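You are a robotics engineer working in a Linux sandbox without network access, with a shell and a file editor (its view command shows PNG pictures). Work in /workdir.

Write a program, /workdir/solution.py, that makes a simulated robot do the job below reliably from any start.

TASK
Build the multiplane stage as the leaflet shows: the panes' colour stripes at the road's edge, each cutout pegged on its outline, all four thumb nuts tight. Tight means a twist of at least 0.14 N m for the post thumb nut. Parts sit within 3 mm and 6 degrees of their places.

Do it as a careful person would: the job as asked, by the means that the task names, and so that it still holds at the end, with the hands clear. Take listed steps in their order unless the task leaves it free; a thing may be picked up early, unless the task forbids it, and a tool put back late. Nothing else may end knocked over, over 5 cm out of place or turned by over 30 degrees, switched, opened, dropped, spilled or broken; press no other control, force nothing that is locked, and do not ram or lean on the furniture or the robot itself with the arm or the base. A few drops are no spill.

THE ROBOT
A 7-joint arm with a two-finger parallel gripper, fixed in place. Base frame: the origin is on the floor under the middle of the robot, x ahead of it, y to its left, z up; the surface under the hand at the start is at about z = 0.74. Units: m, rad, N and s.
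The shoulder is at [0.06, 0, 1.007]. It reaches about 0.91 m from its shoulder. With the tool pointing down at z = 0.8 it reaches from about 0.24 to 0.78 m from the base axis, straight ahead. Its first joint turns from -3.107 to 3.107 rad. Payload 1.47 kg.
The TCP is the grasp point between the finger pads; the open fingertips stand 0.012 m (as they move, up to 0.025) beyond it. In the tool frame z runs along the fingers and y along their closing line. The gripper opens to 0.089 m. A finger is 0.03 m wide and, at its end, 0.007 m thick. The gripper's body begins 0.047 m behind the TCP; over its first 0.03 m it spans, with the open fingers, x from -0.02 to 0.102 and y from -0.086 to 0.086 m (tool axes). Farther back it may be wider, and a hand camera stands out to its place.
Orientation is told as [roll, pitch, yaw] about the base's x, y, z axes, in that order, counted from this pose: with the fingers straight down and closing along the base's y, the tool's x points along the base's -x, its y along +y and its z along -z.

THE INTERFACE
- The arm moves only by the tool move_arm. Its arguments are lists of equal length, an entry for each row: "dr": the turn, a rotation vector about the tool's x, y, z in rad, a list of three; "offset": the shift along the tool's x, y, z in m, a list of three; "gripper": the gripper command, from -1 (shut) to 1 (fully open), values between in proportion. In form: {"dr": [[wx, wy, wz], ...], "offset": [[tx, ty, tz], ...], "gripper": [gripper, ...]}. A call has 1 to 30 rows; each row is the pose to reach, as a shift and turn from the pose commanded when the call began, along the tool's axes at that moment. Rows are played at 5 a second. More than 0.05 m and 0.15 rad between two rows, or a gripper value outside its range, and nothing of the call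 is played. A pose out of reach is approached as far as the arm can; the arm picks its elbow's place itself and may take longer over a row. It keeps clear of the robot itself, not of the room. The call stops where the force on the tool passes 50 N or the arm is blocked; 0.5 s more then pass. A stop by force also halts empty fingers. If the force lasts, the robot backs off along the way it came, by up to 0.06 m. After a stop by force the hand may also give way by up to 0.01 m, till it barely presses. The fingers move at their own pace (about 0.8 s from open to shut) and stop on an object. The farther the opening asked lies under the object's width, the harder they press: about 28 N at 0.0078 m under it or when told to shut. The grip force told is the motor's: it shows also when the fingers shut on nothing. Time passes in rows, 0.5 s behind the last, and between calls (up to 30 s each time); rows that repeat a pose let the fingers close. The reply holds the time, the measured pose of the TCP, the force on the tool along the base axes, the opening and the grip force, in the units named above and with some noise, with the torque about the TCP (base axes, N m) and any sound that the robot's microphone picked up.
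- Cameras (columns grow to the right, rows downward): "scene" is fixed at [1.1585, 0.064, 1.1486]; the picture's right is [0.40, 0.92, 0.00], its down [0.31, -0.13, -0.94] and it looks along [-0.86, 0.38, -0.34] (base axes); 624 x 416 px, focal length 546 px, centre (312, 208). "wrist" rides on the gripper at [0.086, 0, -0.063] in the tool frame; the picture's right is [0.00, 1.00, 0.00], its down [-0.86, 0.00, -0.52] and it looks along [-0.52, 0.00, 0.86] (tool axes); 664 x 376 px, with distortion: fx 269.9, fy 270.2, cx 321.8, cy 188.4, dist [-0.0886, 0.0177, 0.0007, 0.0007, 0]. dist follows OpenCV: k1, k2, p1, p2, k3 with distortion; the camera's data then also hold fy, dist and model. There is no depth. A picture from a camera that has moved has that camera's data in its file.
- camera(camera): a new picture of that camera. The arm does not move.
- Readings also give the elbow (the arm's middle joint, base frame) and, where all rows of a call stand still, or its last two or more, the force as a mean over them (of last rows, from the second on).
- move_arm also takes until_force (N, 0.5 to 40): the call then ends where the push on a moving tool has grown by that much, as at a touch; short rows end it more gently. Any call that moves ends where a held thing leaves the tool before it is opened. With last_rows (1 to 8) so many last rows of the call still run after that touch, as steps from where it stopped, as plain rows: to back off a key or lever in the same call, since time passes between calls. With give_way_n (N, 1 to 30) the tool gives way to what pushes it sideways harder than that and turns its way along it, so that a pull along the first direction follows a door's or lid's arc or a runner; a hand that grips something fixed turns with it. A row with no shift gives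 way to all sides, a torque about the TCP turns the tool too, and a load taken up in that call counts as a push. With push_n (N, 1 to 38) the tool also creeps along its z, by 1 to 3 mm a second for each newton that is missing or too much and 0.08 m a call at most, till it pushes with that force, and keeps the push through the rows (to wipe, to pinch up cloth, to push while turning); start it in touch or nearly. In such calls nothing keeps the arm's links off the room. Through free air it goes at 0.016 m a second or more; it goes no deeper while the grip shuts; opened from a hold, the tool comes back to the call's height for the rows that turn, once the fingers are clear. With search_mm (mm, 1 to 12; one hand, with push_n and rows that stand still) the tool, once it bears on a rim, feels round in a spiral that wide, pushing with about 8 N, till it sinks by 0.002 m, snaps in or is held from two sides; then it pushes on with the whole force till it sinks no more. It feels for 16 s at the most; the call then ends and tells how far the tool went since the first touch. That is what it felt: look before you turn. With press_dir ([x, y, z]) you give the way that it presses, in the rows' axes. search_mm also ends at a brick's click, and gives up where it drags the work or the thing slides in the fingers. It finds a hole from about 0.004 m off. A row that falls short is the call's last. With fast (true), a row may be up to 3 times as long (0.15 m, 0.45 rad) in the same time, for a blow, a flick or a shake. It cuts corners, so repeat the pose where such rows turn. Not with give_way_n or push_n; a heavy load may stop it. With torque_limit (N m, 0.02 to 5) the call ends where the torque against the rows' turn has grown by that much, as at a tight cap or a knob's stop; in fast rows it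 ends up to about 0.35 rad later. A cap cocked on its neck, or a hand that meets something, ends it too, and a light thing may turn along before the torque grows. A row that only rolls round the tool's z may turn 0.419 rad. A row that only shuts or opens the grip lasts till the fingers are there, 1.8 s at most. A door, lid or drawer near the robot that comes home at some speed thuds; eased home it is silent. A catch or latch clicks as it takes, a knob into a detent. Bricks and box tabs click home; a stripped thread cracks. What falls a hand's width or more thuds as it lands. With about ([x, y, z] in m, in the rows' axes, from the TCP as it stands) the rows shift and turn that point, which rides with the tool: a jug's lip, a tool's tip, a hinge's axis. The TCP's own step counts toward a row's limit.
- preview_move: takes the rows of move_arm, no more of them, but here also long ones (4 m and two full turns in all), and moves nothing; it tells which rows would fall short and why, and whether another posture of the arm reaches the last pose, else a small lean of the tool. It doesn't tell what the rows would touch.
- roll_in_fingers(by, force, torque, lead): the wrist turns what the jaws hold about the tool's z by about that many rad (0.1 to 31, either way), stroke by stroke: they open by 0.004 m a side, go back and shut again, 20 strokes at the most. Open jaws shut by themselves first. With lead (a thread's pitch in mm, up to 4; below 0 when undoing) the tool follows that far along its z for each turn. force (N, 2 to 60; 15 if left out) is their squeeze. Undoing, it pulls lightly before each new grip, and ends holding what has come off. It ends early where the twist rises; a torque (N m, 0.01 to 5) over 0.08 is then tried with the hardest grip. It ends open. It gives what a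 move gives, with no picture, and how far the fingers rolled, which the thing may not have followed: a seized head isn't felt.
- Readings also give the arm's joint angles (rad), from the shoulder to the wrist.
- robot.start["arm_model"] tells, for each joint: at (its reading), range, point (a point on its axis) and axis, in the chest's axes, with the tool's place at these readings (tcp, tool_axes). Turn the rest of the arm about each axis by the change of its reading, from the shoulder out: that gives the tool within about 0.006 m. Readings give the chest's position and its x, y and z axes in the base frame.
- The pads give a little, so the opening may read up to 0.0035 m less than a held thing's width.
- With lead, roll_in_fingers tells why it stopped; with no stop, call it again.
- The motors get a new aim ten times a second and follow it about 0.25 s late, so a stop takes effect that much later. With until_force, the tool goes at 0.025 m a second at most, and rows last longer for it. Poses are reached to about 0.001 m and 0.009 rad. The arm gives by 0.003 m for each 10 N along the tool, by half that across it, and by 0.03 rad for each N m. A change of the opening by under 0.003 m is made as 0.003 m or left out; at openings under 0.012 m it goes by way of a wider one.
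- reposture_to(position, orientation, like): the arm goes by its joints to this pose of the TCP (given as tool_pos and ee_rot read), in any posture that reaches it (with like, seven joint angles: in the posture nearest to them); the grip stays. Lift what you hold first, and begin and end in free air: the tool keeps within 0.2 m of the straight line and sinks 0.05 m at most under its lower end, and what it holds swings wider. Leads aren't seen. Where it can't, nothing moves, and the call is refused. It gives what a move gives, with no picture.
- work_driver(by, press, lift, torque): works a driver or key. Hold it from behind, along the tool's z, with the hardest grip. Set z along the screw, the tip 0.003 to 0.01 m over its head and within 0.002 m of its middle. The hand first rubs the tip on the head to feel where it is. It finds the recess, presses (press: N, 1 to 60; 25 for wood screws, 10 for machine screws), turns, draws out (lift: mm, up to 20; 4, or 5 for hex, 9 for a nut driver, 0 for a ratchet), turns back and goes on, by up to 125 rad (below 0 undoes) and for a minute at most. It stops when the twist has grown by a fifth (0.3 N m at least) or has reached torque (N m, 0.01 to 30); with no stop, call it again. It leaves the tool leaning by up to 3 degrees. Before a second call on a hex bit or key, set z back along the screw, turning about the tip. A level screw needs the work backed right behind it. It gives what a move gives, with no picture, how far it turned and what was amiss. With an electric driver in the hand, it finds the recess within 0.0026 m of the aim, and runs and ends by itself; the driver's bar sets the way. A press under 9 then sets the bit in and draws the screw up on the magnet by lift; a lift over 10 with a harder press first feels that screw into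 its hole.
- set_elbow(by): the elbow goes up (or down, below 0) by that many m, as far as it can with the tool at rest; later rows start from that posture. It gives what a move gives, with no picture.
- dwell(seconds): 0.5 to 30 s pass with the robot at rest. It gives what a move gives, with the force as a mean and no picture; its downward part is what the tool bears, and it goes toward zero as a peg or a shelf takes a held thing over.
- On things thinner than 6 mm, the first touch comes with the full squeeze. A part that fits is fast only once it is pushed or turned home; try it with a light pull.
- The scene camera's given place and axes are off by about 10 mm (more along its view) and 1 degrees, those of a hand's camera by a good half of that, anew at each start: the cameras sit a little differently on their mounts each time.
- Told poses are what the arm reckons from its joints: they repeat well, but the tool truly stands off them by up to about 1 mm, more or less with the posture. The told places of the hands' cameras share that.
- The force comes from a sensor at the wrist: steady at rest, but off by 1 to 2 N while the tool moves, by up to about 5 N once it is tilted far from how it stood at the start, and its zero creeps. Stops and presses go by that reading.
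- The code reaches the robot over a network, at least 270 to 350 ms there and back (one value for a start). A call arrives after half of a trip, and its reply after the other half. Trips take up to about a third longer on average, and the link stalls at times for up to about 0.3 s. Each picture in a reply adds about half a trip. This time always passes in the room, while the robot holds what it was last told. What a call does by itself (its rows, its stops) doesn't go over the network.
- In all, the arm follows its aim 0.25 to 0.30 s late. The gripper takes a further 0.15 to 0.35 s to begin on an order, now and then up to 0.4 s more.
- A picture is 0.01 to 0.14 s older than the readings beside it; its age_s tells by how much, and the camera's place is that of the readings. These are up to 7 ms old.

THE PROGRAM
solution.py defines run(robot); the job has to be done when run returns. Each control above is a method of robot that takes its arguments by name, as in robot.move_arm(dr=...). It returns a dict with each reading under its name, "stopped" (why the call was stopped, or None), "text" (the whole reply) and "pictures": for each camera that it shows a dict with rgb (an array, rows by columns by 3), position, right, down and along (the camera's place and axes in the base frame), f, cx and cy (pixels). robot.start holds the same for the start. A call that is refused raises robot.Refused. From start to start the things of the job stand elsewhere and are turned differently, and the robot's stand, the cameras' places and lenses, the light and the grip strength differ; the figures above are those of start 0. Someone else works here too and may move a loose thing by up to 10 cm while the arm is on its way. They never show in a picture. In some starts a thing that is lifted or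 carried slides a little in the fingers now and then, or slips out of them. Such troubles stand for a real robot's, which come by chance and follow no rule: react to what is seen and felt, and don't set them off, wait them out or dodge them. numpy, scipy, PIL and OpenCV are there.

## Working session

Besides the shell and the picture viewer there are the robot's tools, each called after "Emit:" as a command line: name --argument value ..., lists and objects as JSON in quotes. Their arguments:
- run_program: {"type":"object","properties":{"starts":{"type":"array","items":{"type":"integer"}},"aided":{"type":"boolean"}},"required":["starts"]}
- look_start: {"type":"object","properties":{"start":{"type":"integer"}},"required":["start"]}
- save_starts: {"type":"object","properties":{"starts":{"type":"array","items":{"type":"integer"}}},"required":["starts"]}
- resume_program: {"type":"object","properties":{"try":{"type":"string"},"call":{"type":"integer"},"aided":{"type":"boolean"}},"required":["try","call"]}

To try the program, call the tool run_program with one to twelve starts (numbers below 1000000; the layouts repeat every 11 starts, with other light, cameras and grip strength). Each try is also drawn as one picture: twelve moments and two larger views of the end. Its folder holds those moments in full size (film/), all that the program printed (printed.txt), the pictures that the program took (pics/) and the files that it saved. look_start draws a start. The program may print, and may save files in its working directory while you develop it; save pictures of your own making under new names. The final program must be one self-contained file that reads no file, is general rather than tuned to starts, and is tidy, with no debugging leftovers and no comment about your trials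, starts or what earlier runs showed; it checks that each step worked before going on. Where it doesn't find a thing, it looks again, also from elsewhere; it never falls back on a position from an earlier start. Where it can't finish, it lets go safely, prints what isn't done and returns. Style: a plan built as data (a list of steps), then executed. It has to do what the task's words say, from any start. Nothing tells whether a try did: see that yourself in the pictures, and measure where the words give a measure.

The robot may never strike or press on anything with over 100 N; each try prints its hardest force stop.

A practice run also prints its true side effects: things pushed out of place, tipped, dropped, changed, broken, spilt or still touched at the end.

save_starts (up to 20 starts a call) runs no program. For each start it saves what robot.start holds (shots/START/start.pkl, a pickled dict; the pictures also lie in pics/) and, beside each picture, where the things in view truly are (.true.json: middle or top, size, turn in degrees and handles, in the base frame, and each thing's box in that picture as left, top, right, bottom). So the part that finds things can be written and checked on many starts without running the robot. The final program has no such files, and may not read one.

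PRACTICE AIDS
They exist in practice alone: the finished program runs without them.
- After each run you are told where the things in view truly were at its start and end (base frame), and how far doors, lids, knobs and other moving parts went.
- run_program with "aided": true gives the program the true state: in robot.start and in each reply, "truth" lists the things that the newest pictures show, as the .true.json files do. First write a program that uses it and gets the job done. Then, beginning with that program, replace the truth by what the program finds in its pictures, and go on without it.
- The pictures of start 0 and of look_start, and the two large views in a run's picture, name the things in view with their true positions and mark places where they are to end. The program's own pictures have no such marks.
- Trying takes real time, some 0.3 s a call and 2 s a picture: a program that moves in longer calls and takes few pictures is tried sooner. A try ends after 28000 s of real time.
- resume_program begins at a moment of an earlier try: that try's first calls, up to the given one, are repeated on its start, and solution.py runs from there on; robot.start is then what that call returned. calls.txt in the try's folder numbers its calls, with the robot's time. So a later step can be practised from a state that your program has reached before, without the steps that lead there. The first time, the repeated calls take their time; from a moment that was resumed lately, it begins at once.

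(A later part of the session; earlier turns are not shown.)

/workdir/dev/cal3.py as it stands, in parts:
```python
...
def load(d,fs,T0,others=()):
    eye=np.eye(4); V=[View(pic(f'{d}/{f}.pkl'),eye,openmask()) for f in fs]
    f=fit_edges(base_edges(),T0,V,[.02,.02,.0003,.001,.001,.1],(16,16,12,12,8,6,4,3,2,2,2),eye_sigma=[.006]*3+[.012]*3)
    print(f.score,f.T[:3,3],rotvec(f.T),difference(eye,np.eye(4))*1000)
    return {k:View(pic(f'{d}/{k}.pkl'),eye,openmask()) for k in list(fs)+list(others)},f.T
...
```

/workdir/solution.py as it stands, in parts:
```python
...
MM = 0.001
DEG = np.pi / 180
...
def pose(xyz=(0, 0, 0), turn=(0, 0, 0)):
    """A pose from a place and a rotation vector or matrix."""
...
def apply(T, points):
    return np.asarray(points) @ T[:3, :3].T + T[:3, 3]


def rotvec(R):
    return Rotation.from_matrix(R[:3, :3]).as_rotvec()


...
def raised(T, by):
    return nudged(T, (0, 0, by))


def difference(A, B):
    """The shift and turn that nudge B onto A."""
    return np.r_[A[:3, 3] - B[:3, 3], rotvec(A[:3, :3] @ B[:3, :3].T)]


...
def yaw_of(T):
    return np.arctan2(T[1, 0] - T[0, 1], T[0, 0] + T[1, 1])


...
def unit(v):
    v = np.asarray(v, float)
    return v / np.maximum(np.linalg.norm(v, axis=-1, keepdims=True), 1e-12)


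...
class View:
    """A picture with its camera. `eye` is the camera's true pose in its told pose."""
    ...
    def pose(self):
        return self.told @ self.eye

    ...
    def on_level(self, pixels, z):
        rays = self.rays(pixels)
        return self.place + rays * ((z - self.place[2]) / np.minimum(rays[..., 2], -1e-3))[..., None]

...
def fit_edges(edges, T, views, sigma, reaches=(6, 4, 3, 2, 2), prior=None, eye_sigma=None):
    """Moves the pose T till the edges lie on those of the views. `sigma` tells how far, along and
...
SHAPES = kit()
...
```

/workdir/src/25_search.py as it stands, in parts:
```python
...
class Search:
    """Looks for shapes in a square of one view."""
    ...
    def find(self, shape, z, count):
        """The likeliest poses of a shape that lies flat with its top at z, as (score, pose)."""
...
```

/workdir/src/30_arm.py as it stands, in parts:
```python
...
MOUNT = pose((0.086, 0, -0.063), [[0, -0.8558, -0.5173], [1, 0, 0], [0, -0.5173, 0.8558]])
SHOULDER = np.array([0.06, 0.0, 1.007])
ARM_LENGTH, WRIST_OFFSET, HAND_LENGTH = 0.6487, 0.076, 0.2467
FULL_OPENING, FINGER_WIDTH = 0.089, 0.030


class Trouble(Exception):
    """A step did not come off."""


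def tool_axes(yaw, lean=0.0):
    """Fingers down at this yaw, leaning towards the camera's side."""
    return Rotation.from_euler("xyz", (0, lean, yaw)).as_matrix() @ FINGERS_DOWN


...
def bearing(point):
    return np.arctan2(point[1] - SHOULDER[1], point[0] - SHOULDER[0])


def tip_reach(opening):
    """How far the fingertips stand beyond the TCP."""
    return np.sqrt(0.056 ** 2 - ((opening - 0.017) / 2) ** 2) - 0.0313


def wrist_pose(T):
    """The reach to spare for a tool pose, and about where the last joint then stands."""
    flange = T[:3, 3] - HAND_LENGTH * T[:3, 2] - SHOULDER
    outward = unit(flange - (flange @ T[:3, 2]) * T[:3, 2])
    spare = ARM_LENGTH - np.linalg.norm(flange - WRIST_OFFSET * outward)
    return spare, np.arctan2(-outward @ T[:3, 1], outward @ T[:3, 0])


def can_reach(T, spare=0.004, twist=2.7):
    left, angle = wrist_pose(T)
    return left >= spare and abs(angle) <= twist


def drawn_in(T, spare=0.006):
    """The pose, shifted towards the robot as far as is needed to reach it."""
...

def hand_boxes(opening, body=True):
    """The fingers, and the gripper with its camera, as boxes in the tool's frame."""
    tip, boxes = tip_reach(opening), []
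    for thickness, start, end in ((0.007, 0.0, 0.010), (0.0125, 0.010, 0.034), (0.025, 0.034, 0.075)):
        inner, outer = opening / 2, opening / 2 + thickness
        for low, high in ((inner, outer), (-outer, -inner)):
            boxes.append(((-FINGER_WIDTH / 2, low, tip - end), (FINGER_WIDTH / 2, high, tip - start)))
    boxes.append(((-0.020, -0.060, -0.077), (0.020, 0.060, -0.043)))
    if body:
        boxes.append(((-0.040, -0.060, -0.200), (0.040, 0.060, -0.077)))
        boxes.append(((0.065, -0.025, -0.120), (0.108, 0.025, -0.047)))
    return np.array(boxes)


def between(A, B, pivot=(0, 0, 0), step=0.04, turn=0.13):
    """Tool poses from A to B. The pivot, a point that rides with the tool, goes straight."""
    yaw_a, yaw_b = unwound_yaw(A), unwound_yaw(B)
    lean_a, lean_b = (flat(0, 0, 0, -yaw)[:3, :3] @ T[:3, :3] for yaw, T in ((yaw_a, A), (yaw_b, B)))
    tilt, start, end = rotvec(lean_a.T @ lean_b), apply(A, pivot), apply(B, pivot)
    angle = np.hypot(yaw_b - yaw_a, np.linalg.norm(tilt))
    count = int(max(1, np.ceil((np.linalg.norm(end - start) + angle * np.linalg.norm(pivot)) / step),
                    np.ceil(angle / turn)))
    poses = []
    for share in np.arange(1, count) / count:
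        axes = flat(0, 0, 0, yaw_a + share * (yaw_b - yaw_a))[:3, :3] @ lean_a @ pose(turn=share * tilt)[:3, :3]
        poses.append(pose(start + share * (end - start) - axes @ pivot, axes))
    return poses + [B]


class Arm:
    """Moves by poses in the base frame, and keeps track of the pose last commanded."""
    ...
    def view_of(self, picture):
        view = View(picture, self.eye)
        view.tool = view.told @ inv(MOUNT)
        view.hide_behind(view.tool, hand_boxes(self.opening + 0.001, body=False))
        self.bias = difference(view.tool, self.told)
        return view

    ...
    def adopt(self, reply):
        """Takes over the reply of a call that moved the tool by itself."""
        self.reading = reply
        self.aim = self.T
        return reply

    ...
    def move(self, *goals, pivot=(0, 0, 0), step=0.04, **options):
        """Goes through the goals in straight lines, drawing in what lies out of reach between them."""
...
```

View /workdir/tmp/a.png

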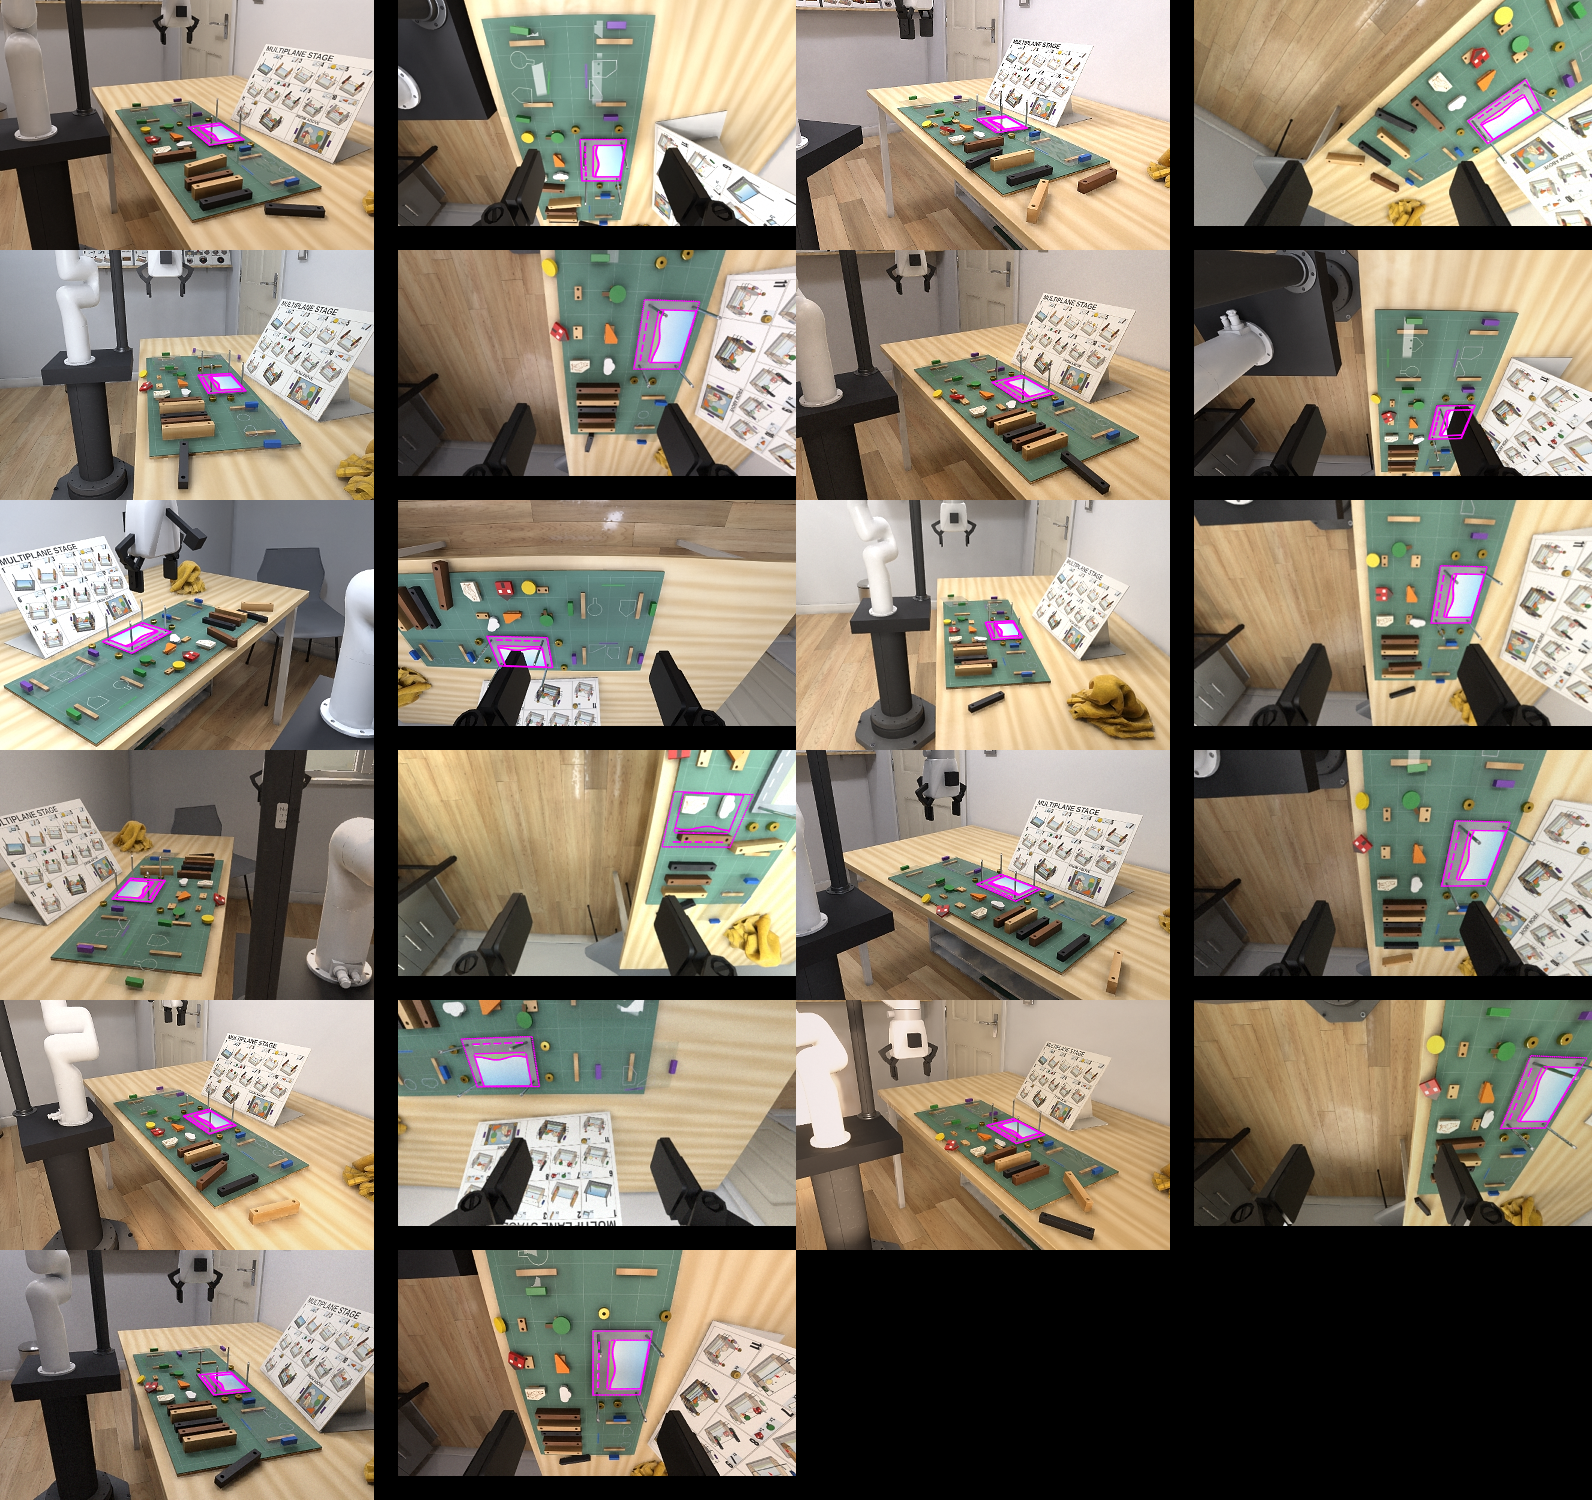

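```bash
cd /workdir && python - <<'E'
s=open('/workdir/src/30_arm.py').read()
a=s.index('def hand_boxes'); b=s.index('def between')
s=s[:a]+'''def hand_boxes(opening, body=True):
    """The fingers, and the gripper with its camera, as boxes in the tool's frame."""
    tip, inner, boxes = tip_reach(opening), opening / 2, []
    for thickness, start, end in FINGER_PROFILE * MM:
        outer = min(inner + thickness, 0.087)
        for low, high in ((inner, outer), (-outer, -inner)):
            boxes.append(((-FINGER_WIDTH / 2, low, tip - end), (FINGER_WIDTH / 2, high, tip - start)))
    return np.vstack([boxes, BODY_BOXES[:None if body else 1] * MM])


def overlook(point, yaw, lean, distance):
    """A tool pose whose camera sees the point from this far, clear of the fingers."""
    for yaw, lean in [(yaw, lean)] + [(bearing(point) - np.pi, more * DEG) for more in (20, 30, 40, 50)]:
        axes = tool_axes(yaw, lean)
        T = pose(point - axes @ apply(MOUNT, distance * unit((0, -0.17, 1))), axes)
        if can_reach(T, spare=-0.03):
            break
    return drawn_in(T)


'''+s[b:]
s=s.replace('''FULL_OPENING, FINGER_WIDTH = 0.089, 0.030
''','''FULL_OPENING, FINGER_WIDTH = 0.089, 0.030
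# A finger's thickness between two distances from its tip, and the corners of the gripper's parts, in mm.
FINGER_PROFILE = np.array([(7, 0, 5), (10, 5, 10), (14, 10, 24), (18, 24, 36), (22, 36, 45), (28, 45, 52),
                           (40, 52, 59), (53, 59, 110)])
BODY_BOXES = np.array([((-22, -53, -80), (22, 53, -46)), ((-32, -53, -100), (32, 53, -62)),
                       ((-58, -20, -125), (0, 20, -80)), ((-42, -53, -290), (42, 53, -100)),
                       ((66, -20, -100), (112, 20, -50)), ((30, -8, -145), (95, 8, -75))])
''')
open('/workdir/src/30_arm.py','w').write(s)
E
cat > dev/x4.py <<'E'

import pickle
def travel(a,goal,z=0.90):
    r=a.move(raised(a.aim,max(0,z-a.aim[2,3])),raised(goal,max(0,z-goal[2,3])),goal)
    e=np.array(a.reading['elbow'])-SHOULDER; b=bearing(a.T[:3,3]-HAND_LENGTH*a.T[:3,2])
    print('at',a.T[:3,3].round(3),'err',(difference(a.T,goal)*1000).round(1),'q',a.reading['joint angles'],'tw %.2f'%wrist_pose(a.T)[1],'swivel %.3f'%(e[1]*np.cos(b)-e[0]*np.sin(b)),a.reading['clock'],r)
def run(robot):
    a=Arm(robot); base=SHAPES['base']; Z=0.759; log=[]; truth={}
    def look(tag):
        p=robot.camera(camera='wrist'); v=a.view_of(p['pictures']['wrist']); log.append((tag,p['pictures']['wrist'],a.opening,p.get('truth'))); return v
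    sv=View(robot.start['pictures']['scene'])
    g=sorted([c for v in (sv,a.first_view) for c in Search(v,v.on_level(v.centre+(0,20),Z),1.2).find(base,Z,2)],key=lambda c:-c[0])
    S=g[0][1]
    travel(a,overlook(S[:3,3],bearing(S[:3,3])-np.pi,20*DEG,0.30)); V=[look('first')]
    c=Search(V[0],S[:3,3],0.6).find(base,Z,1); print(c[0][0]); S=c[0][1]
    mid=bearing(S[:3,3])-np.pi
    for yaw,lean in ((-90,20),(-45,-10),(45,-10),(90,20)):
        travel(a,overlook(S[:3,3],mid+yaw*DEG,lean*DEG,0.23)); V.append(look('cal'))
    f=fit_edges(base.edges,S,V,[.02,.02,.003,.001,.001,.1],(16,16,12,12,8,6,4,3,2,2,2),eye_sigma=[.006]*3+[.012]*3)
    S=f.T; print('CAL',f.score,S[:3,3],rotvec(S),difference(a.eye,np.eye(4))*1000)
    t=a.reading['clock']; r=a.adopt(robot.set_elbow(by=0.2)); print(r['text'],r['clock']-t)
    for x in (-0.27,-0.05,0.17,0.39):
        travel(a,overlook(apply(S,(x,-0.075,0)),yaw_of(S)-np.pi/2,20*DEG,0.32)); look('survey')
    pickle.dump(dict(log=log,S=S,eye=a.eye,truth=robot.start.get('truth')),open('data.pkl','wb'))
E
cat src/*.py dev/x4.py > solution.py; python - <<'E'
import pickle
for k in range(11):
    r=pickle.load(open(f'/workdir/shots/{k}/start.pkl','rb')); print(k,r['tool_pos'],r['ee_rot'],r['joint angles'])
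E
```

```text
0 [0.0325, 0.4981, 1.0158] [0.0, 0.0, 0.0] [1.62, 0.072, 0.007, 1.817, 0.0, 1.253, -1.515]
1 [0.4803, 0.0149, 1.059] [0.0, 0.0, 0.0] [1.51, -0.658, -1.1, 1.953, -0.576, 1.534, -2.608]
2 [0.4008, 0.3527, 1.0418] [0.0, 0.002, 0.0] [0.799, 0.038, 0.003, 1.782, 0.0, 1.323, -2.339]
3 [-0.0135, 0.3566, 1.0437] [0.0, 0.0, 0.0] [1.77, -0.391, 0.003, 2.206, 0.002, 1.326, -1.368]
4 [0.416, 0.2034, 1.0304] [0.0, -0.002, 0.002] [1.136, -0.276, -0.546, 2.101, -0.15, 1.281, -2.494]
5 [0.2429, 0.3345, 1.0894] [0.0, 0.0, -0.002] [1.072, -0.326, 0.0, 2.019, 0.0, 1.449, -2.07]
6 [0.4478, 0.1176, 1.0284] [0.0, 0.0, 0.0] [1.684, -0.684, -1.065, 2.084, -0.59, 1.456, -2.332]
7 [0.2094, 0.3832, 1.017] [0.0, 0.0, 0.0] [1.211, -0.222, -0.012, 2.131, -0.003, 1.232, -1.939]
8 [0.4568, -0.0748, 1.0838] [0.002, -0.002, -0.002] [-1.696, -0.764, 1.021, 1.923, 0.635, 1.662, 2.381]
9 [0.2894, 0.2208, 0.9951] [0.0, 0.0, 0.0] [0.81, -0.543, -0.037, 2.459, -0.019, 1.225, -2.356]
10 [0.2485, 0.458, 1.0055] [-0.002, 0.002, -0.004] [1.169, 0.065, 0.012, 1.855, 0.0, 1.225, -1.957]
```

Emit:
run_program --starts '[11,12,13,14,15,16,17,18,19,20,21]' --aided true

```text
start 11: the program ran to its end; ended at 39 s after 20 calls; force stops 0; side effects: none; picture: runs/008_start11/film.png
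truly, at the start (base frame, m): tall riser middle [0.503, 0.392, 0.764], turned 9.0 degrees; tall riser middle [0.605, 0.37, 0.764], turned 0.0 degrees; pane with blue grips middle [0.555, 0.535, 0.765], turned 0.0 degrees; cloud cutout middle [0.357, 0.393, 0.758], turned 93.0 degrees; sun cutout middle [0.205, 0.323, 0.758], turned 0.0 degrees; medium riser middle [0.419, 0.34, 0.761], turned 175.0 degrees; medium riser middle [0.565, 0.37, 0.761], turned 0.0 degrees; pane with green grips middle [0.049, 0.344, 0.765], turned 170.0 degrees; house cutout middle [0.29, 0.323, 0.758], turned 0.0 degrees; tree cutout middle [0.205, 0.395, 0.758], turned 0.0 degrees; low riser middle [0.721, 0.486, 0.749], turned -28.0 degrees; low riser middle [0.645, 0.37, 0.758], turned 0.0 degrees; pane with purple grips middle [0.045, 0.535, 0.765], turned 0.0 degrees; skating cat cutout middle [0.376, 0.323, 0.758], turned 0.0 degrees; ramp cutout middle [0.289, 0.396, 0.758], turned 0.0 degrees; post thumb nut middle [0.184, 0.449, 0.755], turned -58.0 degrees
truly, at the end (base frame, m): tall riser middle [0.503, 0.392, 0.764], turned 9.0 degrees; tall riser middle [0.605, 0.37, 0.764], turned 0.0 degrees; pane with blue grips middle [0.555, 0.535, 0.765], turned 0.0 degrees; cloud cutout middle [0.357, 0.393, 0.758], turned 93.0 degrees; sun cutout middle [0.205, 0.323, 0.758], turned 0.0 degrees; medium riser middle [0.419, 0.34, 0.761], turned 175.0 degrees; medium riser middle [0.565, 0.37, 0.761], turned 0.0 degrees; pane with green grips middle [0.049, 0.344, 0.765], turned 170.0 degrees; house cutout middle [0.29, 0.323, 0.758], turned 0.0 degrees; tree cutout middle [0.205, 0.395, 0.758], turned 0.0 degrees; low riser middle [0.721, 0.486, 0.749], turned -28.0 degrees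; low riser middle [0.645, 0.37, 0.758], turned 0.0 degrees; pane with purple grips middle [0.045, 0.535, 0.765], turned 0.0 degrees; skating cat cutout middle [0.376, 0.323, 0.758], turned 0.0 degrees; ramp cutout middle [0.289, 0.396, 0.758], turned 0.0 degrees; post thumb nut middle [0.184, 0.449, 0.755], turned -58.0 degrees
at [0.285 0.477 0.971] err [-0.2  0.1  0.4  2.4 -3.   0.6] q [1.157, -0.031, -0.03, 2.19, -0.002, 0.632, -0.002] tw -0.00 swivel -0.001 6.7 None
0.74556607
at [0.251 0.541 0.9  ] err [-0.2  0.3  0.1  1.4  1.7  2.9] q [1.44, 0.463, -0.106, 1.637, -0.323, 1.136, 1.923] tw 1.72 swivel 0.006 11.4 None
at [0.323 0.526 0.907] err [ 0.4 -1.3 -0.7  2.2 -2.5 -0.1] q [0.99, 0.562, 0.098, 1.426, 0.066, 1.286, 0.703] tw 0.74 swivel -0.009 15.0 None
at [0.291 0.542 0.907] err [-0.5  0.6 -0.6 -4.3  3.6 -3.3] q [0.97, 0.593, 0.33, 1.401, -0.297, 1.332, -0.569] tw -0.74 swivel -0.033 19.6 None
at [0.349 0.496 0.9  ] err [ 0.6 -0.4 -0.1  4.   2.7 -3. ] q [0.469, 0.522, 0.552, 1.641, 0.094, 1.107, -1.784] tw -1.72 swivel -0.052 23.1 None
CAL 0.7866330786656761 [0.2997566  0.51991759 0.75850552] [ 1.07695153e-04 -3.54104413e-05 -3.65227096e-03] [ 0.63451495 -1.05062525 -0.0483565   8.07118112 -2.95205177 -0.99667194]
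clock: 25.6
tool_pos: [0.3499, 0.4957, 0.8999]
ee_rot: [0.0, 0.353, -0.435]
ft_force: [-0.2, 0.6, -0.7]
ft_torque: [-0.08, 0.01, 0.03]
opening: 0.0888
grasp_force: 0.1
joint angles: [0.717, 0.473, 0.243, 1.635, 0.262, 1.127, -1.89]
elbow: [0.1871, 0.1271, 1.244]
out of reach, approached as far as the arm can: row 1
chest position: [-0.0001, 0.0001, 1.007]
chest axes: [[1.0, 0.0, 0.0], [0.0, 1.0, 0.0], [0.0, 0.0, 1.0]] 2.5
at [0.028 0.394 0.989] err [-0.9 -1.5 -0.3  0.2 -5.1  0.5] q [0.913, -0.668, 0.674, 2.55, 0.548, 0.843, -0.332] tw 0.09 swivel 0.127 28.7 None
at [0.249 0.395 0.99 ] err [-0.1  0.6  0.3  0.8 -2.4  2.6] q [0.705, -0.353, 0.328, 2.405, 0.4, 0.803, -0.78] tw -0.48 swivel 0.033 32.1 None
at [0.47  0.393 0.99 ] err [ 1.  -0.7  0.5 -2.3 -3.7  0.8] q [0.532, 0.159, 0.152, 1.862, 0.305, 0.922, -1.051] tw -0.84 swivel -0.003 35.4 None
at [0.675 0.387 0.99 ] err [-0.9  1.1 -0.2 -2.3 -1.5  3.3] q [0.424, 0.939, 0.112, 0.651, 0.216, 1.396, -1.108] tw -1.04 swivel -0.003 38.7 None

start 12: the program ran to its end; ended at 40 s after 21 calls; force stops 0; side effects: none; picture: runs/008_start12/film.png
truly, at the start (base frame, m): tall riser middle [0.704, 0.038, 0.764], turned -46.0 degrees; tall riser middle [0.78, -0.111, 0.755], turned 173.0 degrees; pane with blue grips middle [0.806, 0.163, 0.765], turned -45.0 degrees; cloud cutout middle [0.581, 0.192, 0.758], turned -45.0 degrees; sun cutout middle [0.388, 0.247, 0.756], turned -34.0 degrees; medium riser middle [0.612, 0.124, 0.761], turned -45.0 degrees; medium riser middle [0.901, 0.011, 0.752], turned -40.0 degrees; pane with green grips middle [0.292, 0.449, 0.765], turned -35.0 degrees; house cutout middle [0.465, 0.214, 0.758], turned 140.0 degrees; tree cutout middle [0.44, 0.307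, 0.757], turned 158.0 degrees; low riser middle [0.633, 0.043, 0.758], turned -29.0 degrees; low riser middle [0.753, -0.018, 0.758], turned -45.0 degrees; pane with purple grips middle [0.445, 0.523, 0.765], turned -45.0 degrees; skating cat cutout middle [0.529, 0.14, 0.758], turned -45.0 degrees; ramp cutout middle [0.52, 0.252, 0.758], turned -45.0 degrees; post thumb nut middle [0.439, 0.395, 0.755], turned 22.0 degrees
truly, at the end (base frame, m): tall riser middle [0.704, 0.038, 0.764], turned -46.0 degrees; tall riser middle [0.78, -0.111, 0.755], turned 173.0 degrees; pane with blue grips middle [0.806, 0.163, 0.765], turned -45.0 degrees; cloud cutout middle [0.581, 0.192, 0.758], turned -45.0 degrees; sun cutout middle [0.388, 0.247, 0.756], turned -34.0 degrees; medium riser middle [0.612, 0.124, 0.761], turned -45.0 degrees; medium riser middle [0.901, 0.011, 0.752], turned -40.0 degrees; pane with green grips middle [0.292, 0.449, 0.765], turned -35.0 degrees; house cutout middle [0.465, 0.214, 0.758], turned 140.0 degrees; tree cutout middle [0.44, 0.307, 0.757], turned 158.0 degrees; low riser middle [0.633, 0.043, 0.758], turned -29.0 degrees; low riser middle [0.753, -0.018, 0.758], turned -45.0 degrees; pane with purple grips middle [0.445, 0.523, 0.765], turned -45.0 degrees; skating cat cutout middle [0.529, 0.14, 0.758], turned -45.0 degrees; ramp cutout middle [0.52, 0.252, 0.758], turned -45.0 degrees; post thumb nut middle [0.439, 0.395, 0.755], turned 22.0 degrees
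at [0.557 0.309 0.97 ] err [-0.1 -0.1 -0.1 -1.9 -1.2 -1.7] q [0.862, 0.164, -0.325, 1.958, 0.084, 0.679, -0.059] tw 0.00 swivel 0.013 8.4 None
0.8070507
at [0.603 0.384 0.902] err [ 3.7  0.7  1.5  1.7 -1.8  0.8] q [1.058, 0.885, -0.595, 1.075, 0.105, 1.314, 1.651] tw 1.70 swivel 0.052 13.0 None
at [0.64  0.325 0.906] err [-1.4 -3.  -1.6 -0.5 -0.9  3. ] q [0.565, 0.984, -0.251, 0.723, 0.314, 1.59, 0.641] tw 0.74 swivel 0.014 16.4 None
at [0.624 0.355 0.906] err [-0.3 -0.9 -1.8  2.5  3.1 -0.1] q [0.646, 0.979, -0.108, 0.723, -0.026, 1.573, -0.742] tw -0.75 swivel 0.006 20.8 None
at [0.653 0.294 0.899] err [-1.   1.2 -1.2  2.7 -1.2 -6.5] q [0.257, 0.803, 0.143, 1.096, 0.251, 1.318, -1.815] tw -1.69 swivel -0.011 24.4 None
CAL 0.804381759302993 [0.61553058 0.33308796 0.75932587] [ 7.83858224e-05 -1.29849278e-04 -7.89773840e-01] [  1.63221452   8.28508796   7.12818959  -2.76672131 -11.73633948
  -1.76678414]
clock: 26.5
tool_pos: [0.6524, 0.2909, 0.9005]
ee_rot: [0.0, 0.349, -1.039]
ft_force: [0.1, 0.5, -0.1]
ft_torque: [-0.05, 0.02, 0.01]
opening: 0.0887
grasp_force: 0.1
joint angles: [0.258, 0.801, 0.141, 1.096, 0.251, 1.318, -1.815]
elbow: [0.2971, 0.0701, 1.173]
out of reach, approached as far as the arm can: row 1
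chest position: [0.0001, -0.0002, 1.007]
chest axes: [[1.0, 0.0, 0.0], [0.0, 1.0, 0.0], [0.0, 0.0, 1.0]] 2.1000000000000014
at [0.335 0.435 0.991] err [-1.  -0.8 -0.1 -1.   0.6  6.2] q [0.684, -0.101, 0.335, 2.194, -0.073, 0.705, 0.284] tw 0.24 swivel 0.008 29.9 None
at [0.494 0.278 0.992] err [ 2.6 -1.5  1.   2.4 -2.3  3.5] q [0.508, -0.096, 0.035, 2.194, 0.133, 0.709, -0.328] tw -0.23 swivel 0.001 33.0 None
at [0.647 0.124 0.99 ] err [ 1.2  0.5 -0.6 -0.5 -2.3  4.5] q [0.278, 0.218, -0.148, 1.798, 0.316, 0.867, -0.822] tw -0.61 swivel 0.010 36.7 None
at [ 0.8   -0.032  0.99 ] err [ 0.7  0.3 -0.9 -1.3  2.1  4. ] q [-0.065, 0.946, -0.19, 0.648, 0.443, 1.361, -0.993] tw -0.86 swivel 0.009 39.8 None

start 13: the program ran to its end; ended at 39 s after 20 calls; force stops 0; side effects: none; picture: runs/008_start13/film.png
truly, at the start (base frame, m): tall riser middle [0.635, 0.37, 0.764], turned 0.0 degrees; tall riser middle [0.755, 0.37, 0.764], turned 0.0 degrees; pane with blue grips middle [0.744, 0.545, 0.765], turned 173.0 degrees; cloud cutout middle [0.525, 0.396, 0.758], turned 0.0 degrees; sun cutout middle [0.306, 0.27, 0.751], turned 101.0 degrees; medium riser middle [0.595, 0.37, 0.761], turned 0.0 degrees; medium riser middle [0.715, 0.37, 0.761], turned 0.0 degrees; pane with green grips middle [0.195, 0.365, 0.765], turned 0.0 degrees; house cutout middle [0.442, 0.282, 0.754], turned -29.0 degrees; tree cutout middle [0.355, 0.395, 0.758], turned 0.0 degrees; low riser middle [0.675, 0.37, 0.758], turned 0.0 degrees; low riser middle [0.862, 0.346, 0.754], turned -98.0 degrees; pane with purple grips middle [0.121, 0.582, 0.763], turned 76.0 degrees; skating cat cutout middle [0.526, 0.323, 0.758], turned 0.0 degrees; ramp cutout middle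 [0.439, 0.396, 0.758], turned 0.0 degrees; post thumb nut middle [0.296, 0.481, 0.755], turned -111.0 degrees
truly, at the end (base frame, m): tall riser middle [0.635, 0.37, 0.764], turned 0.0 degrees; tall riser middle [0.755, 0.37, 0.764], turned 0.0 degrees; pane with blue grips middle [0.744, 0.545, 0.765], turned 173.0 degrees; cloud cutout middle [0.525, 0.396, 0.758], turned 0.0 degrees; sun cutout middle [0.306, 0.27, 0.751], turned 101.0 degrees; medium riser middle [0.595, 0.37, 0.761], turned 0.0 degrees; medium riser middle [0.715, 0.37, 0.761], turned 0.0 degrees; pane with green grips middle [0.195, 0.365, 0.765], turned 0.0 degrees; house cutout middle [0.442, 0.282, 0.754], turned -29.0 degrees; tree cutout middle [0.355, 0.395, 0.758], turned 0.0 degrees; low riser middle [0.675, 0.37, 0.758], turned 0.0 degrees; low riser middle [0.862, 0.346, 0.754], turned -98.0 degrees; pane with purple grips middle [0.121, 0.582, 0.763], turned 76.0 degrees; skating cat cutout middle [0.526, 0.323, 0.758], turned 0.0 degrees; ramp cutout middle [0.439, 0.396, 0.758], turned 0.0 degrees; post thumb nut middle [0.296, 0.481, 0.755], turned -111.0 degrees
at [0.42  0.477 0.971] err [-0.3  0.7  0.4  2.2 -1.1  1.6] q [1.452, 0.225, -0.564, 1.913, 0.19, 0.691, -0.127] tw -0.00 swivel 0.030 7.0 None
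0.78618777
at [0.408 0.556 0.9  ] err [ 0.2  0.  -0.4 -2.3  0.   1.6] q [1.555, 0.918, -0.768, 1.117, 0.244, 1.316, 1.587] tw 1.70 swivel 0.070 11.7 None
at [0.473 0.525 0.908] err [ 0.8 -0.5 -0.1 -0.5  0.9 -2.2] q [1.002, 1.025, -0.393, 0.67, 0.436, 1.63, 0.614] tw 0.75 swivel 0.018 15.2 None
at [0.445 0.546 0.907] err [ 0.3 -0.1 -0.6 -1.8  2.3 -3.6] q [1.087, 1.025, -0.255, 0.653, 0.096, 1.609, -0.777] tw -0.75 swivel 0.012 19.6 None
at [0.493 0.493 0.901] err [ 0.1 -0.3  0.2 -1.5 -2.9  0.5] q [0.757, 0.777, -0.038, 1.126, 0.377, 1.328, -1.881] tw -1.70 swivel 0.006 23.1 None
CAL 0.7909158721754741 [0.45141307 0.5192421  0.75872859] [ 4.23475062e-05 -6.55614305e-05  6.10114166e-04] [ 2.00110633  2.39989465  3.38788704  4.92585923  9.57803688 -0.69857894]
clock: 25.2
tool_pos: [0.4918, 0.4928, 0.9007]
ee_rot: [0.0, 0.346, -0.639]
ft_force: [0.3, 0.2, 0.5]
ft_torque: [-0.04, 0.03, 0.0]
opening: 0.0888
grasp_force: 0.1
joint angles: [0.759, 0.777, -0.038, 1.126, 0.377, 1.328, -1.88]
elbow: [0.2378, 0.1659, 1.179]
out of reach, approached as far as the arm can: row 1
chest position: [-0.0002, 0.0001, 1.007]
chest axes: [[1.0, 0.0, 0.0], [0.0, 1.0, 0.0], [0.0, 0.0, 1.0]] 2.099999999999998
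at [0.182 0.394 0.99 ] err [ 0.1  0.4  0.   2.4 -0.7 -1.7] q [1.033, -0.449, 0.178, 2.506, 0.29, 0.768, -0.539] tw -0.32 swivel 0.022 28.2 None
at [0.404 0.393 0.99 ] err [ 2.1 -0.   0.1  1.8  2.9 -0.8] q [0.869, -0.012, -0.098, 2.075, 0.332, 0.859, -0.99] tw -0.76 swivel 0.002 31.5 None
at [0.621 0.393 0.989] err [-0.3 -0.1 -1.   2.2  3.1  0.7] q [0.637, 0.637, -0.19, 1.166, 0.452, 1.211, -1.208] tw -1.00 swivel 0.019 34.5 None
at [0.763 0.401 0.978] err [ 0.4  0.8 -0.1 -0.9 -3.4 -2.1] q [0.7, 0.988, -0.436, 0.778, 0.438, 0.913, -0.15] tw 0.00 swivel 0.027 38.2 None

start 14: the program ran to its end; ended at 37 s after 20 calls; force stops 0; side effects: none; picture: runs/008_start14/film.png
truly, at the start (base frame, m): tall riser middle [0.535, 0.42, 0.764], turned 0.0 degrees; tall riser middle [0.655, 0.42, 0.764], turned 0.0 degrees; pane with blue grips middle [0.605, 0.585, 0.765], turned 0.0 degrees; cloud cutout middle [0.437, 0.47, 0.756], turned 139.0 degrees; sun cutout middle [0.239, 0.325, 0.748], turned 6.0 degrees; medium riser middle [0.495, 0.42, 0.761], turned 0.0 degrees; medium riser middle [0.615, 0.42, 0.761], turned 0.0 degrees; pane with green grips middle [0.095, 0.415, 0.765], turned 0.0 degrees; house cutout middle [0.308, 0.366, 0.756], turned 19.0 degrees; tree cutout middle [0.255, 0.445, 0.758], turned 0.0 degrees; low riser middle [0.575, 0.42, 0.758], turned 0.0 degrees; low riser middle [0.755, 0.439, 0.755], turned -88.0 degrees; pane with purple grips middle [0.095, 0.585, 0.765], turned 0.0 degrees; skating cat cutout middle [0.426, 0.373, 0.758], turned 0.0 degrees; ramp cutout middle [0.339, 0.446, 0.758], turned 0.0 degrees; post thumb nut middle [0.233, 0.532, 0.755], turned 0.0 degrees
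truly, at the end (base frame, m): tall riser middle [0.535, 0.42, 0.764], turned 0.0 degrees; tall riser middle [0.655, 0.42, 0.764], turned 0.0 degrees; pane with blue grips middle [0.605, 0.585, 0.765], turned 0.0 degrees; cloud cutout middle [0.437, 0.47, 0.756], turned 139.0 degrees; sun cutout middle [0.239, 0.325, 0.748], turned 6.0 degrees; medium riser middle [0.495, 0.42, 0.761], turned 0.0 degrees; medium riser middle [0.615, 0.42, 0.761], turned 0.0 degrees; pane with green grips middle [0.095, 0.415, 0.765], turned 0.0 degrees; house cutout middle [0.308, 0.366, 0.756], turned 19.0 degrees; tree cutout middle [0.255, 0.445, 0.758], turned 0.0 degrees; low riser middle [0.575, 0.42, 0.758], turned 0.0 degrees; low riser middle [0.755, 0.439, 0.755], turned -88.0 degrees; pane with purple grips middle [0.095, 0.585, 0.765], turned 0.0 degrees; skating cat cutout middle [0.426, 0.373, 0.758], turned 0.0 degrees; ramp cutout middle [0.339, 0.446, 0.758], turned 0.0 degrees; post thumb nut middle [0.233, 0.532, 0.755], turned 0.0 degrees
at [0.316 0.534 0.97 ] err [-0.6 -0.1 -0.1 -1.2 -4.2  0.9] q [1.251, 0.18, -0.134, 1.932, 0.028, 0.684, -0.017] tw 0.00 swivel 0.006 6.6 None
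0.69440603
at [0.302 0.596 0.899] err [-0.3 -0.6 -0.9 -0.   0.1 -0.4] q [1.567, 0.766, -0.419, 1.218, -0.065, 1.26, 1.74] tw 1.71 swivel 0.039 11.2 None
at [0.374 0.579 0.908] err [ 1.  -0.8 -0.4  1.   0.9 -1.5] q [1.073, 0.93, -0.096, 0.806, 0.188, 1.545, 0.681] tw 0.75 swivel 0.007 14.6 None
at [0.342 0.595 0.908] err [-0.3 -0.4 -0.2  3.3 -1.   4.1] q [1.148, 0.922, 0.054, 0.819, -0.159, 1.536, -0.689] tw -0.75 swivel -0.003 18.9 None
at [0.398 0.548 0.901] err [ 1.1 -0.1  0.5  1.4  2.6  1.3] q [0.71, 0.749, 0.304, 1.211, 0.147, 1.269, -1.78] tw -1.71 swivel -0.027 22.3 None
CAL 0.771814910099034 [0.3504623  0.56939775 0.75845257] [9.75412214e-05 2.06870196e-05 6.45490494e-03] [ 2.02919688 -1.39292246 -0.4513774  -7.6721167  -0.73285868 -1.01380741]
clock: 24.2
tool_pos: [0.3976, 0.5491, 0.9011]
ee_rot: [-0.004, 0.351, -0.469]
ft_force: [-0.6, 0.8, -0.7]
ft_torque: [-0.09, -0.05, 0.03]
opening: 0.0888
grasp_force: 0.2
joint angles: [0.71, 0.749, 0.304, 1.211, 0.147, 1.269, -1.778]
elbow: [0.2289, 0.1661, 1.1879]
out of reach, approached as far as the arm can: row 1
chest position: [-0.0, 0.0001, 1.007]
chest axes: [[1.0, 0.0, 0.0], [0.0, 1.0, 0.0], [0.0, 0.0, 1.0]] 1.8999999999999986
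at [0.081 0.443 0.988] err [-0.6  1.1 -1.2 -1.3 -4.2 -5.2] q [0.873, -0.401, 0.604, 2.416, 0.379, 0.747, -0.335] tw -0.05 swivel 0.069 27.2 None
at [0.302 0.444 0.989] err [ 0.5  0.4 -0.3 -2.3  0.7  0.1] q [0.686, -0.096, 0.319, 2.175, 0.3, 0.787, -0.749] tw -0.54 swivel 0.009 30.3 None
at [0.522 0.444 0.989] err [ 0.4 -0.2 -1.1 -4.6  0.2 -1.2] q [0.527, 0.414, 0.199, 1.525, 0.215, 0.998, -0.97] tw -0.85 swivel -0.012 33.3 None
at [0.682 0.454 0.991] err [-0.1 -0.4  1.3  3.1 -4.6 -0.2] q [0.675, 0.942, -0.113, 0.686, 0.099, 1.166, -0.03] tw -0.00 swivel 0.006 36.8 None

start 15: the program ran to its end; ended at 41 s after 21 calls; force stops 0; side effects: none; picture: runs/008_start15/film.png
truly, at the start (base frame, m): tall riser middle [0.488, -0.451, 0.755], turned 119.0 degrees; tall riser middle [0.52, -0.305, 0.764], turned -90.0 degrees; pane with blue grips middle [0.685, -0.255, 0.765], turned -90.0 degrees; cloud cutout middle [0.569, -0.05, 0.755], turned -28.0 degrees; sun cutout middle [0.465, 0.066, 0.756], turned -21.0 degrees; medium riser middle [0.459, -0.141, 0.761], turned 72.0 degrees; medium riser middle [0.52, -0.265, 0.761], turned -90.0 degrees; pane with green grips middle [0.515, 0.255, 0.765], turned -90.0 degrees; house cutout middle [0.473, 0.01, 0.758], turned -90.0 degrees; tree cutout middle [0.545, 0.095, 0.758], turned -90.0 degrees; low riser middle [0.52, -0.225, 0.758], turned -90.0 degrees; low riser middle [0.461, -0.35, 0.758], turned 86.0 degrees; pane with purple grips middle [0.685, 0.255, 0.765], turned -90.0 degrees; skating cat cutout middle [0.473, -0.075, 0.758], turned -90.0 degrees; ramp cutout middle [0.546, 0.011, 0.758], turned -90.0 degrees; post thumb nut middle [0.632, 0.117, 0.755], turned -90.0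 degrees
truly, at the end (base frame, m): tall riser middle [0.488, -0.451, 0.755], turned 119.0 degrees; tall riser middle [0.52, -0.305, 0.764], turned -90.0 degrees; pane with blue grips middle [0.685, -0.255, 0.765], turned -90.0 degrees; cloud cutout middle [0.569, -0.05, 0.755], turned -28.0 degrees; sun cutout middle [0.465, 0.066, 0.756], turned -21.0 degrees; medium riser middle [0.459, -0.141, 0.761], turned 72.0 degrees; medium riser middle [0.52, -0.265, 0.761], turned -90.0 degrees; pane with green grips middle [0.515, 0.255, 0.765], turned -90.0 degrees; house cutout middle [0.473, 0.01, 0.758], turned -90.0 degrees; tree cutout middle [0.545, 0.095, 0.758], turned -90.0 degrees; low riser middle [0.52, -0.225, 0.758], turned -90.0 degrees; low riser middle [0.461, -0.35, 0.758], turned 86.0 degrees; pane with purple grips middle [0.685, 0.255, 0.765], turned -90.0 degrees; skating cat cutout middle [0.473, -0.075, 0.758], turned -90.0 degrees; ramp cutout middle [0.546, 0.011, 0.758], turned -90.0 degrees; post thumb nut middle [0.632, 0.117, 0.755], turned -90.0 degrees
at [0.596 0.006 0.969] err [ 0.1 -0.2 -0.9 -2.9 -0.8 -1. ] q [0.216, 0.0, -0.202, 2.155, -0.007, 0.637, 0.009] tw 0.00 swivel 0.000 9.4 None
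0.77982
at [0.663 0.055 0.9  ] err [-0.1 -0.2 -0.4 -0.2 -1.9  1.5] q [0.428, 0.59, -0.288, 1.466, -0.197, 1.173, 1.833] tw 1.71 swivel 0.026 14.1 None
at [ 0.681 -0.015  0.908] err [ 0.   0.5  0.3  2.8 -0.5  2. ] q [-0.047, 0.703, -0.031, 1.19, 0.14, 1.386, 0.674] tw 0.74 swivel 0.004 17.6 None
at [0.68  0.019 0.907] err [-0.7 -0.1 -1.2  0.8  4.6 -0.5] q [-0.033, 0.712, 0.171, 1.183, -0.222, 1.4, -0.63] tw -0.75 swivel -0.016 22.0 None
at [ 0.664 -0.052  0.9  ] err [ 0.1 -0.5  0.  -3.1 -3.5 -2.4] q [-0.534, 0.609, 0.443, 1.477, 0.103, 1.157, -1.773] tw -1.71 swivel -0.043 25.4 None
CAL 0.7618826886311145 [ 6.69309861e-01 -7.40739063e-04  7.58648784e-01] [ 3.61348171e-05 -8.94921931e-05 -1.57581284e+00] [ 2.65854211 -4.97521224 -3.54794296  1.48478975 -1.84613394 -1.11821756]
clock: 27.5
tool_pos: [0.6641, -0.0507, 0.9004]
ee_rot: [0.003, 0.345, -1.569]
ft_force: [-0.3, 0.0, -0.1]
ft_torque: [0.02, -0.04, -0.03]
opening: 0.0888
grasp_force: 0.1
joint angles: [-0.534, 0.609, 0.443, 1.477, 0.103, 1.157, -1.772]
elbow: [0.2491, -0.0861, 1.22]
out of reach, approached as far as the arm can: row 1
chest position: [-0.0, -0.0001, 1.0071]
chest axes: [[1.0, 0.0, 0.0], [0.0, 1.0, 0.0], [0.0, 0.0, 1.0]] 2.1000000000000014
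at [0.545 0.269 0.993] err [ 0.4 -0.6  2.7  6.7  0.1  4.2] q [0.019, 0.077, 0.557, 1.99, -0.305, 0.808, 0.75] tw 0.54 swivel -0.012 31.3 None
at [0.544 0.048 0.991] err [ 0.1 -1.9  0.9  6.5 -0.3  4.6] q [-0.148, -0.192, 0.25, 2.29, 0.03, 0.691, 0.087] tw 0.11 swivel 0.015 34.4 None
at [ 0.544 -0.171  0.99 ] err [ 1.  -0.8  0.1 -1.7  4.7  1.5] q [-0.291, -0.082, -0.084, 2.175, 0.173, 0.738, -0.483] tw -0.36 swivel -0.002 37.4 None
at [ 0.542 -0.391  0.989] err [ 0.9 -0.4 -1.2  3.1  1.6  1.7] q [-0.538, 0.323, -0.251, 1.66, 0.394, 0.953, -0.956] tw -0.71 swivel 0.021 40.6 None

start 16: the program ran to its end; ended at 41 s after 20 calls; force stops 0; side effects: none; picture: runs/008_start16/film.png
truly, at the start (base frame, m): tall riser middle [0.535, 0.37, 0.764], turned 0.0 degrees; tall riser middle [0.655, 0.37, 0.764], turned 0.0 degrees; pane with blue grips middle [0.605, 0.535, 0.765], turned 0.0 degrees; cloud cutout middle [0.434, 0.418, 0.757], turned -102.0 degrees; sun cutout middle [0.252, 0.295, 0.756], turned 170.0 degrees; medium riser middle [0.495, 0.37, 0.761], turned 0.0 degrees; medium riser middle [0.62, 0.394, 0.761], turned 3.0 degrees; pane with green grips middle [-0.002, 0.345, 0.762], turned -166.0 degrees; house cutout middle [0.34, 0.323, 0.758], turned 0.0 degrees; tree cutout middle [0.226, 0.362, 0.755], turned -167.0 degrees; low riser middle [0.575, 0.37, 0.758], turned 0.0 degrees; low riser middle [0.803, 0.395, 0.749], turned -151.0 degrees; pane with purple grips middle [0.095, 0.535, 0.765], turned 0.0 degrees; skating cat cutout middle [0.426, 0.323, 0.758], turned 0.0 degrees; ramp cutout middle [0.339, 0.396, 0.758], turned 0.0 degrees; post thumb nut middle [0.239, 0.493, 0.755], turned 160.0 degrees
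truly, at the end (base frame, m): tall riser middle [0.535, 0.37, 0.764], turned 0.0 degrees; tall riser middle [0.655, 0.37, 0.764], turned 0.0 degrees; pane with blue grips middle [0.605, 0.535, 0.765], turned 0.0 degrees; cloud cutout middle [0.434, 0.418, 0.757], turned -102.0 degrees; sun cutout middle [0.252, 0.295, 0.756], turned 170.0 degrees; medium riser middle [0.495, 0.37, 0.761], turned 0.0 degrees; medium riser middle [0.62, 0.394, 0.761], turned 3.0 degrees; pane with green grips middle [-0.002, 0.345, 0.762], turned -166.0 degrees; house cutout middle [0.34, 0.323, 0.758], turned 0.0 degrees; tree cutout middle [0.226, 0.362, 0.755], turned -167.0 degrees; low riser middle [0.575, 0.37, 0.758], turned 0.0 degrees; low riser middle [0.803, 0.395, 0.749], turned -151.0 degrees; pane with purple grips middle [0.095, 0.535, 0.765], turned 0.0 degrees; skating cat cutout middle [0.426, 0.323, 0.758], turned 0.0 degrees; ramp cutout middle [0.339, 0.396, 0.758], turned 0.0 degrees; post thumb nut middle [0.239, 0.493, 0.755], turned 160.0 degrees
at [0.323 0.447 0.97 ] err [-0.7  0.9 -0.8 -2.   3.6 -0.7] q [1.225, -0.059, -0.185, 2.22, -0.014, 0.637, 0.01] tw 0.00 swivel -0.003 7.0 None
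0.5286398
at [0.305 0.545 0.9  ] err [-0.4  0.1 -0.3  0.1 -0.4  2.2] q [1.459, 0.552, -0.246, 1.518, -0.234, 1.161, 1.855] tw 1.71 swivel 0.021 11.8 None
at [0.376 0.525 0.907] err [ 0.5 -1.  -0.5  3.7 -4.7 -0. ] q [0.984, 0.649, 0.005, 1.279, 0.113, 1.342, 0.684] tw 0.74 swivel 0.000 15.5 None
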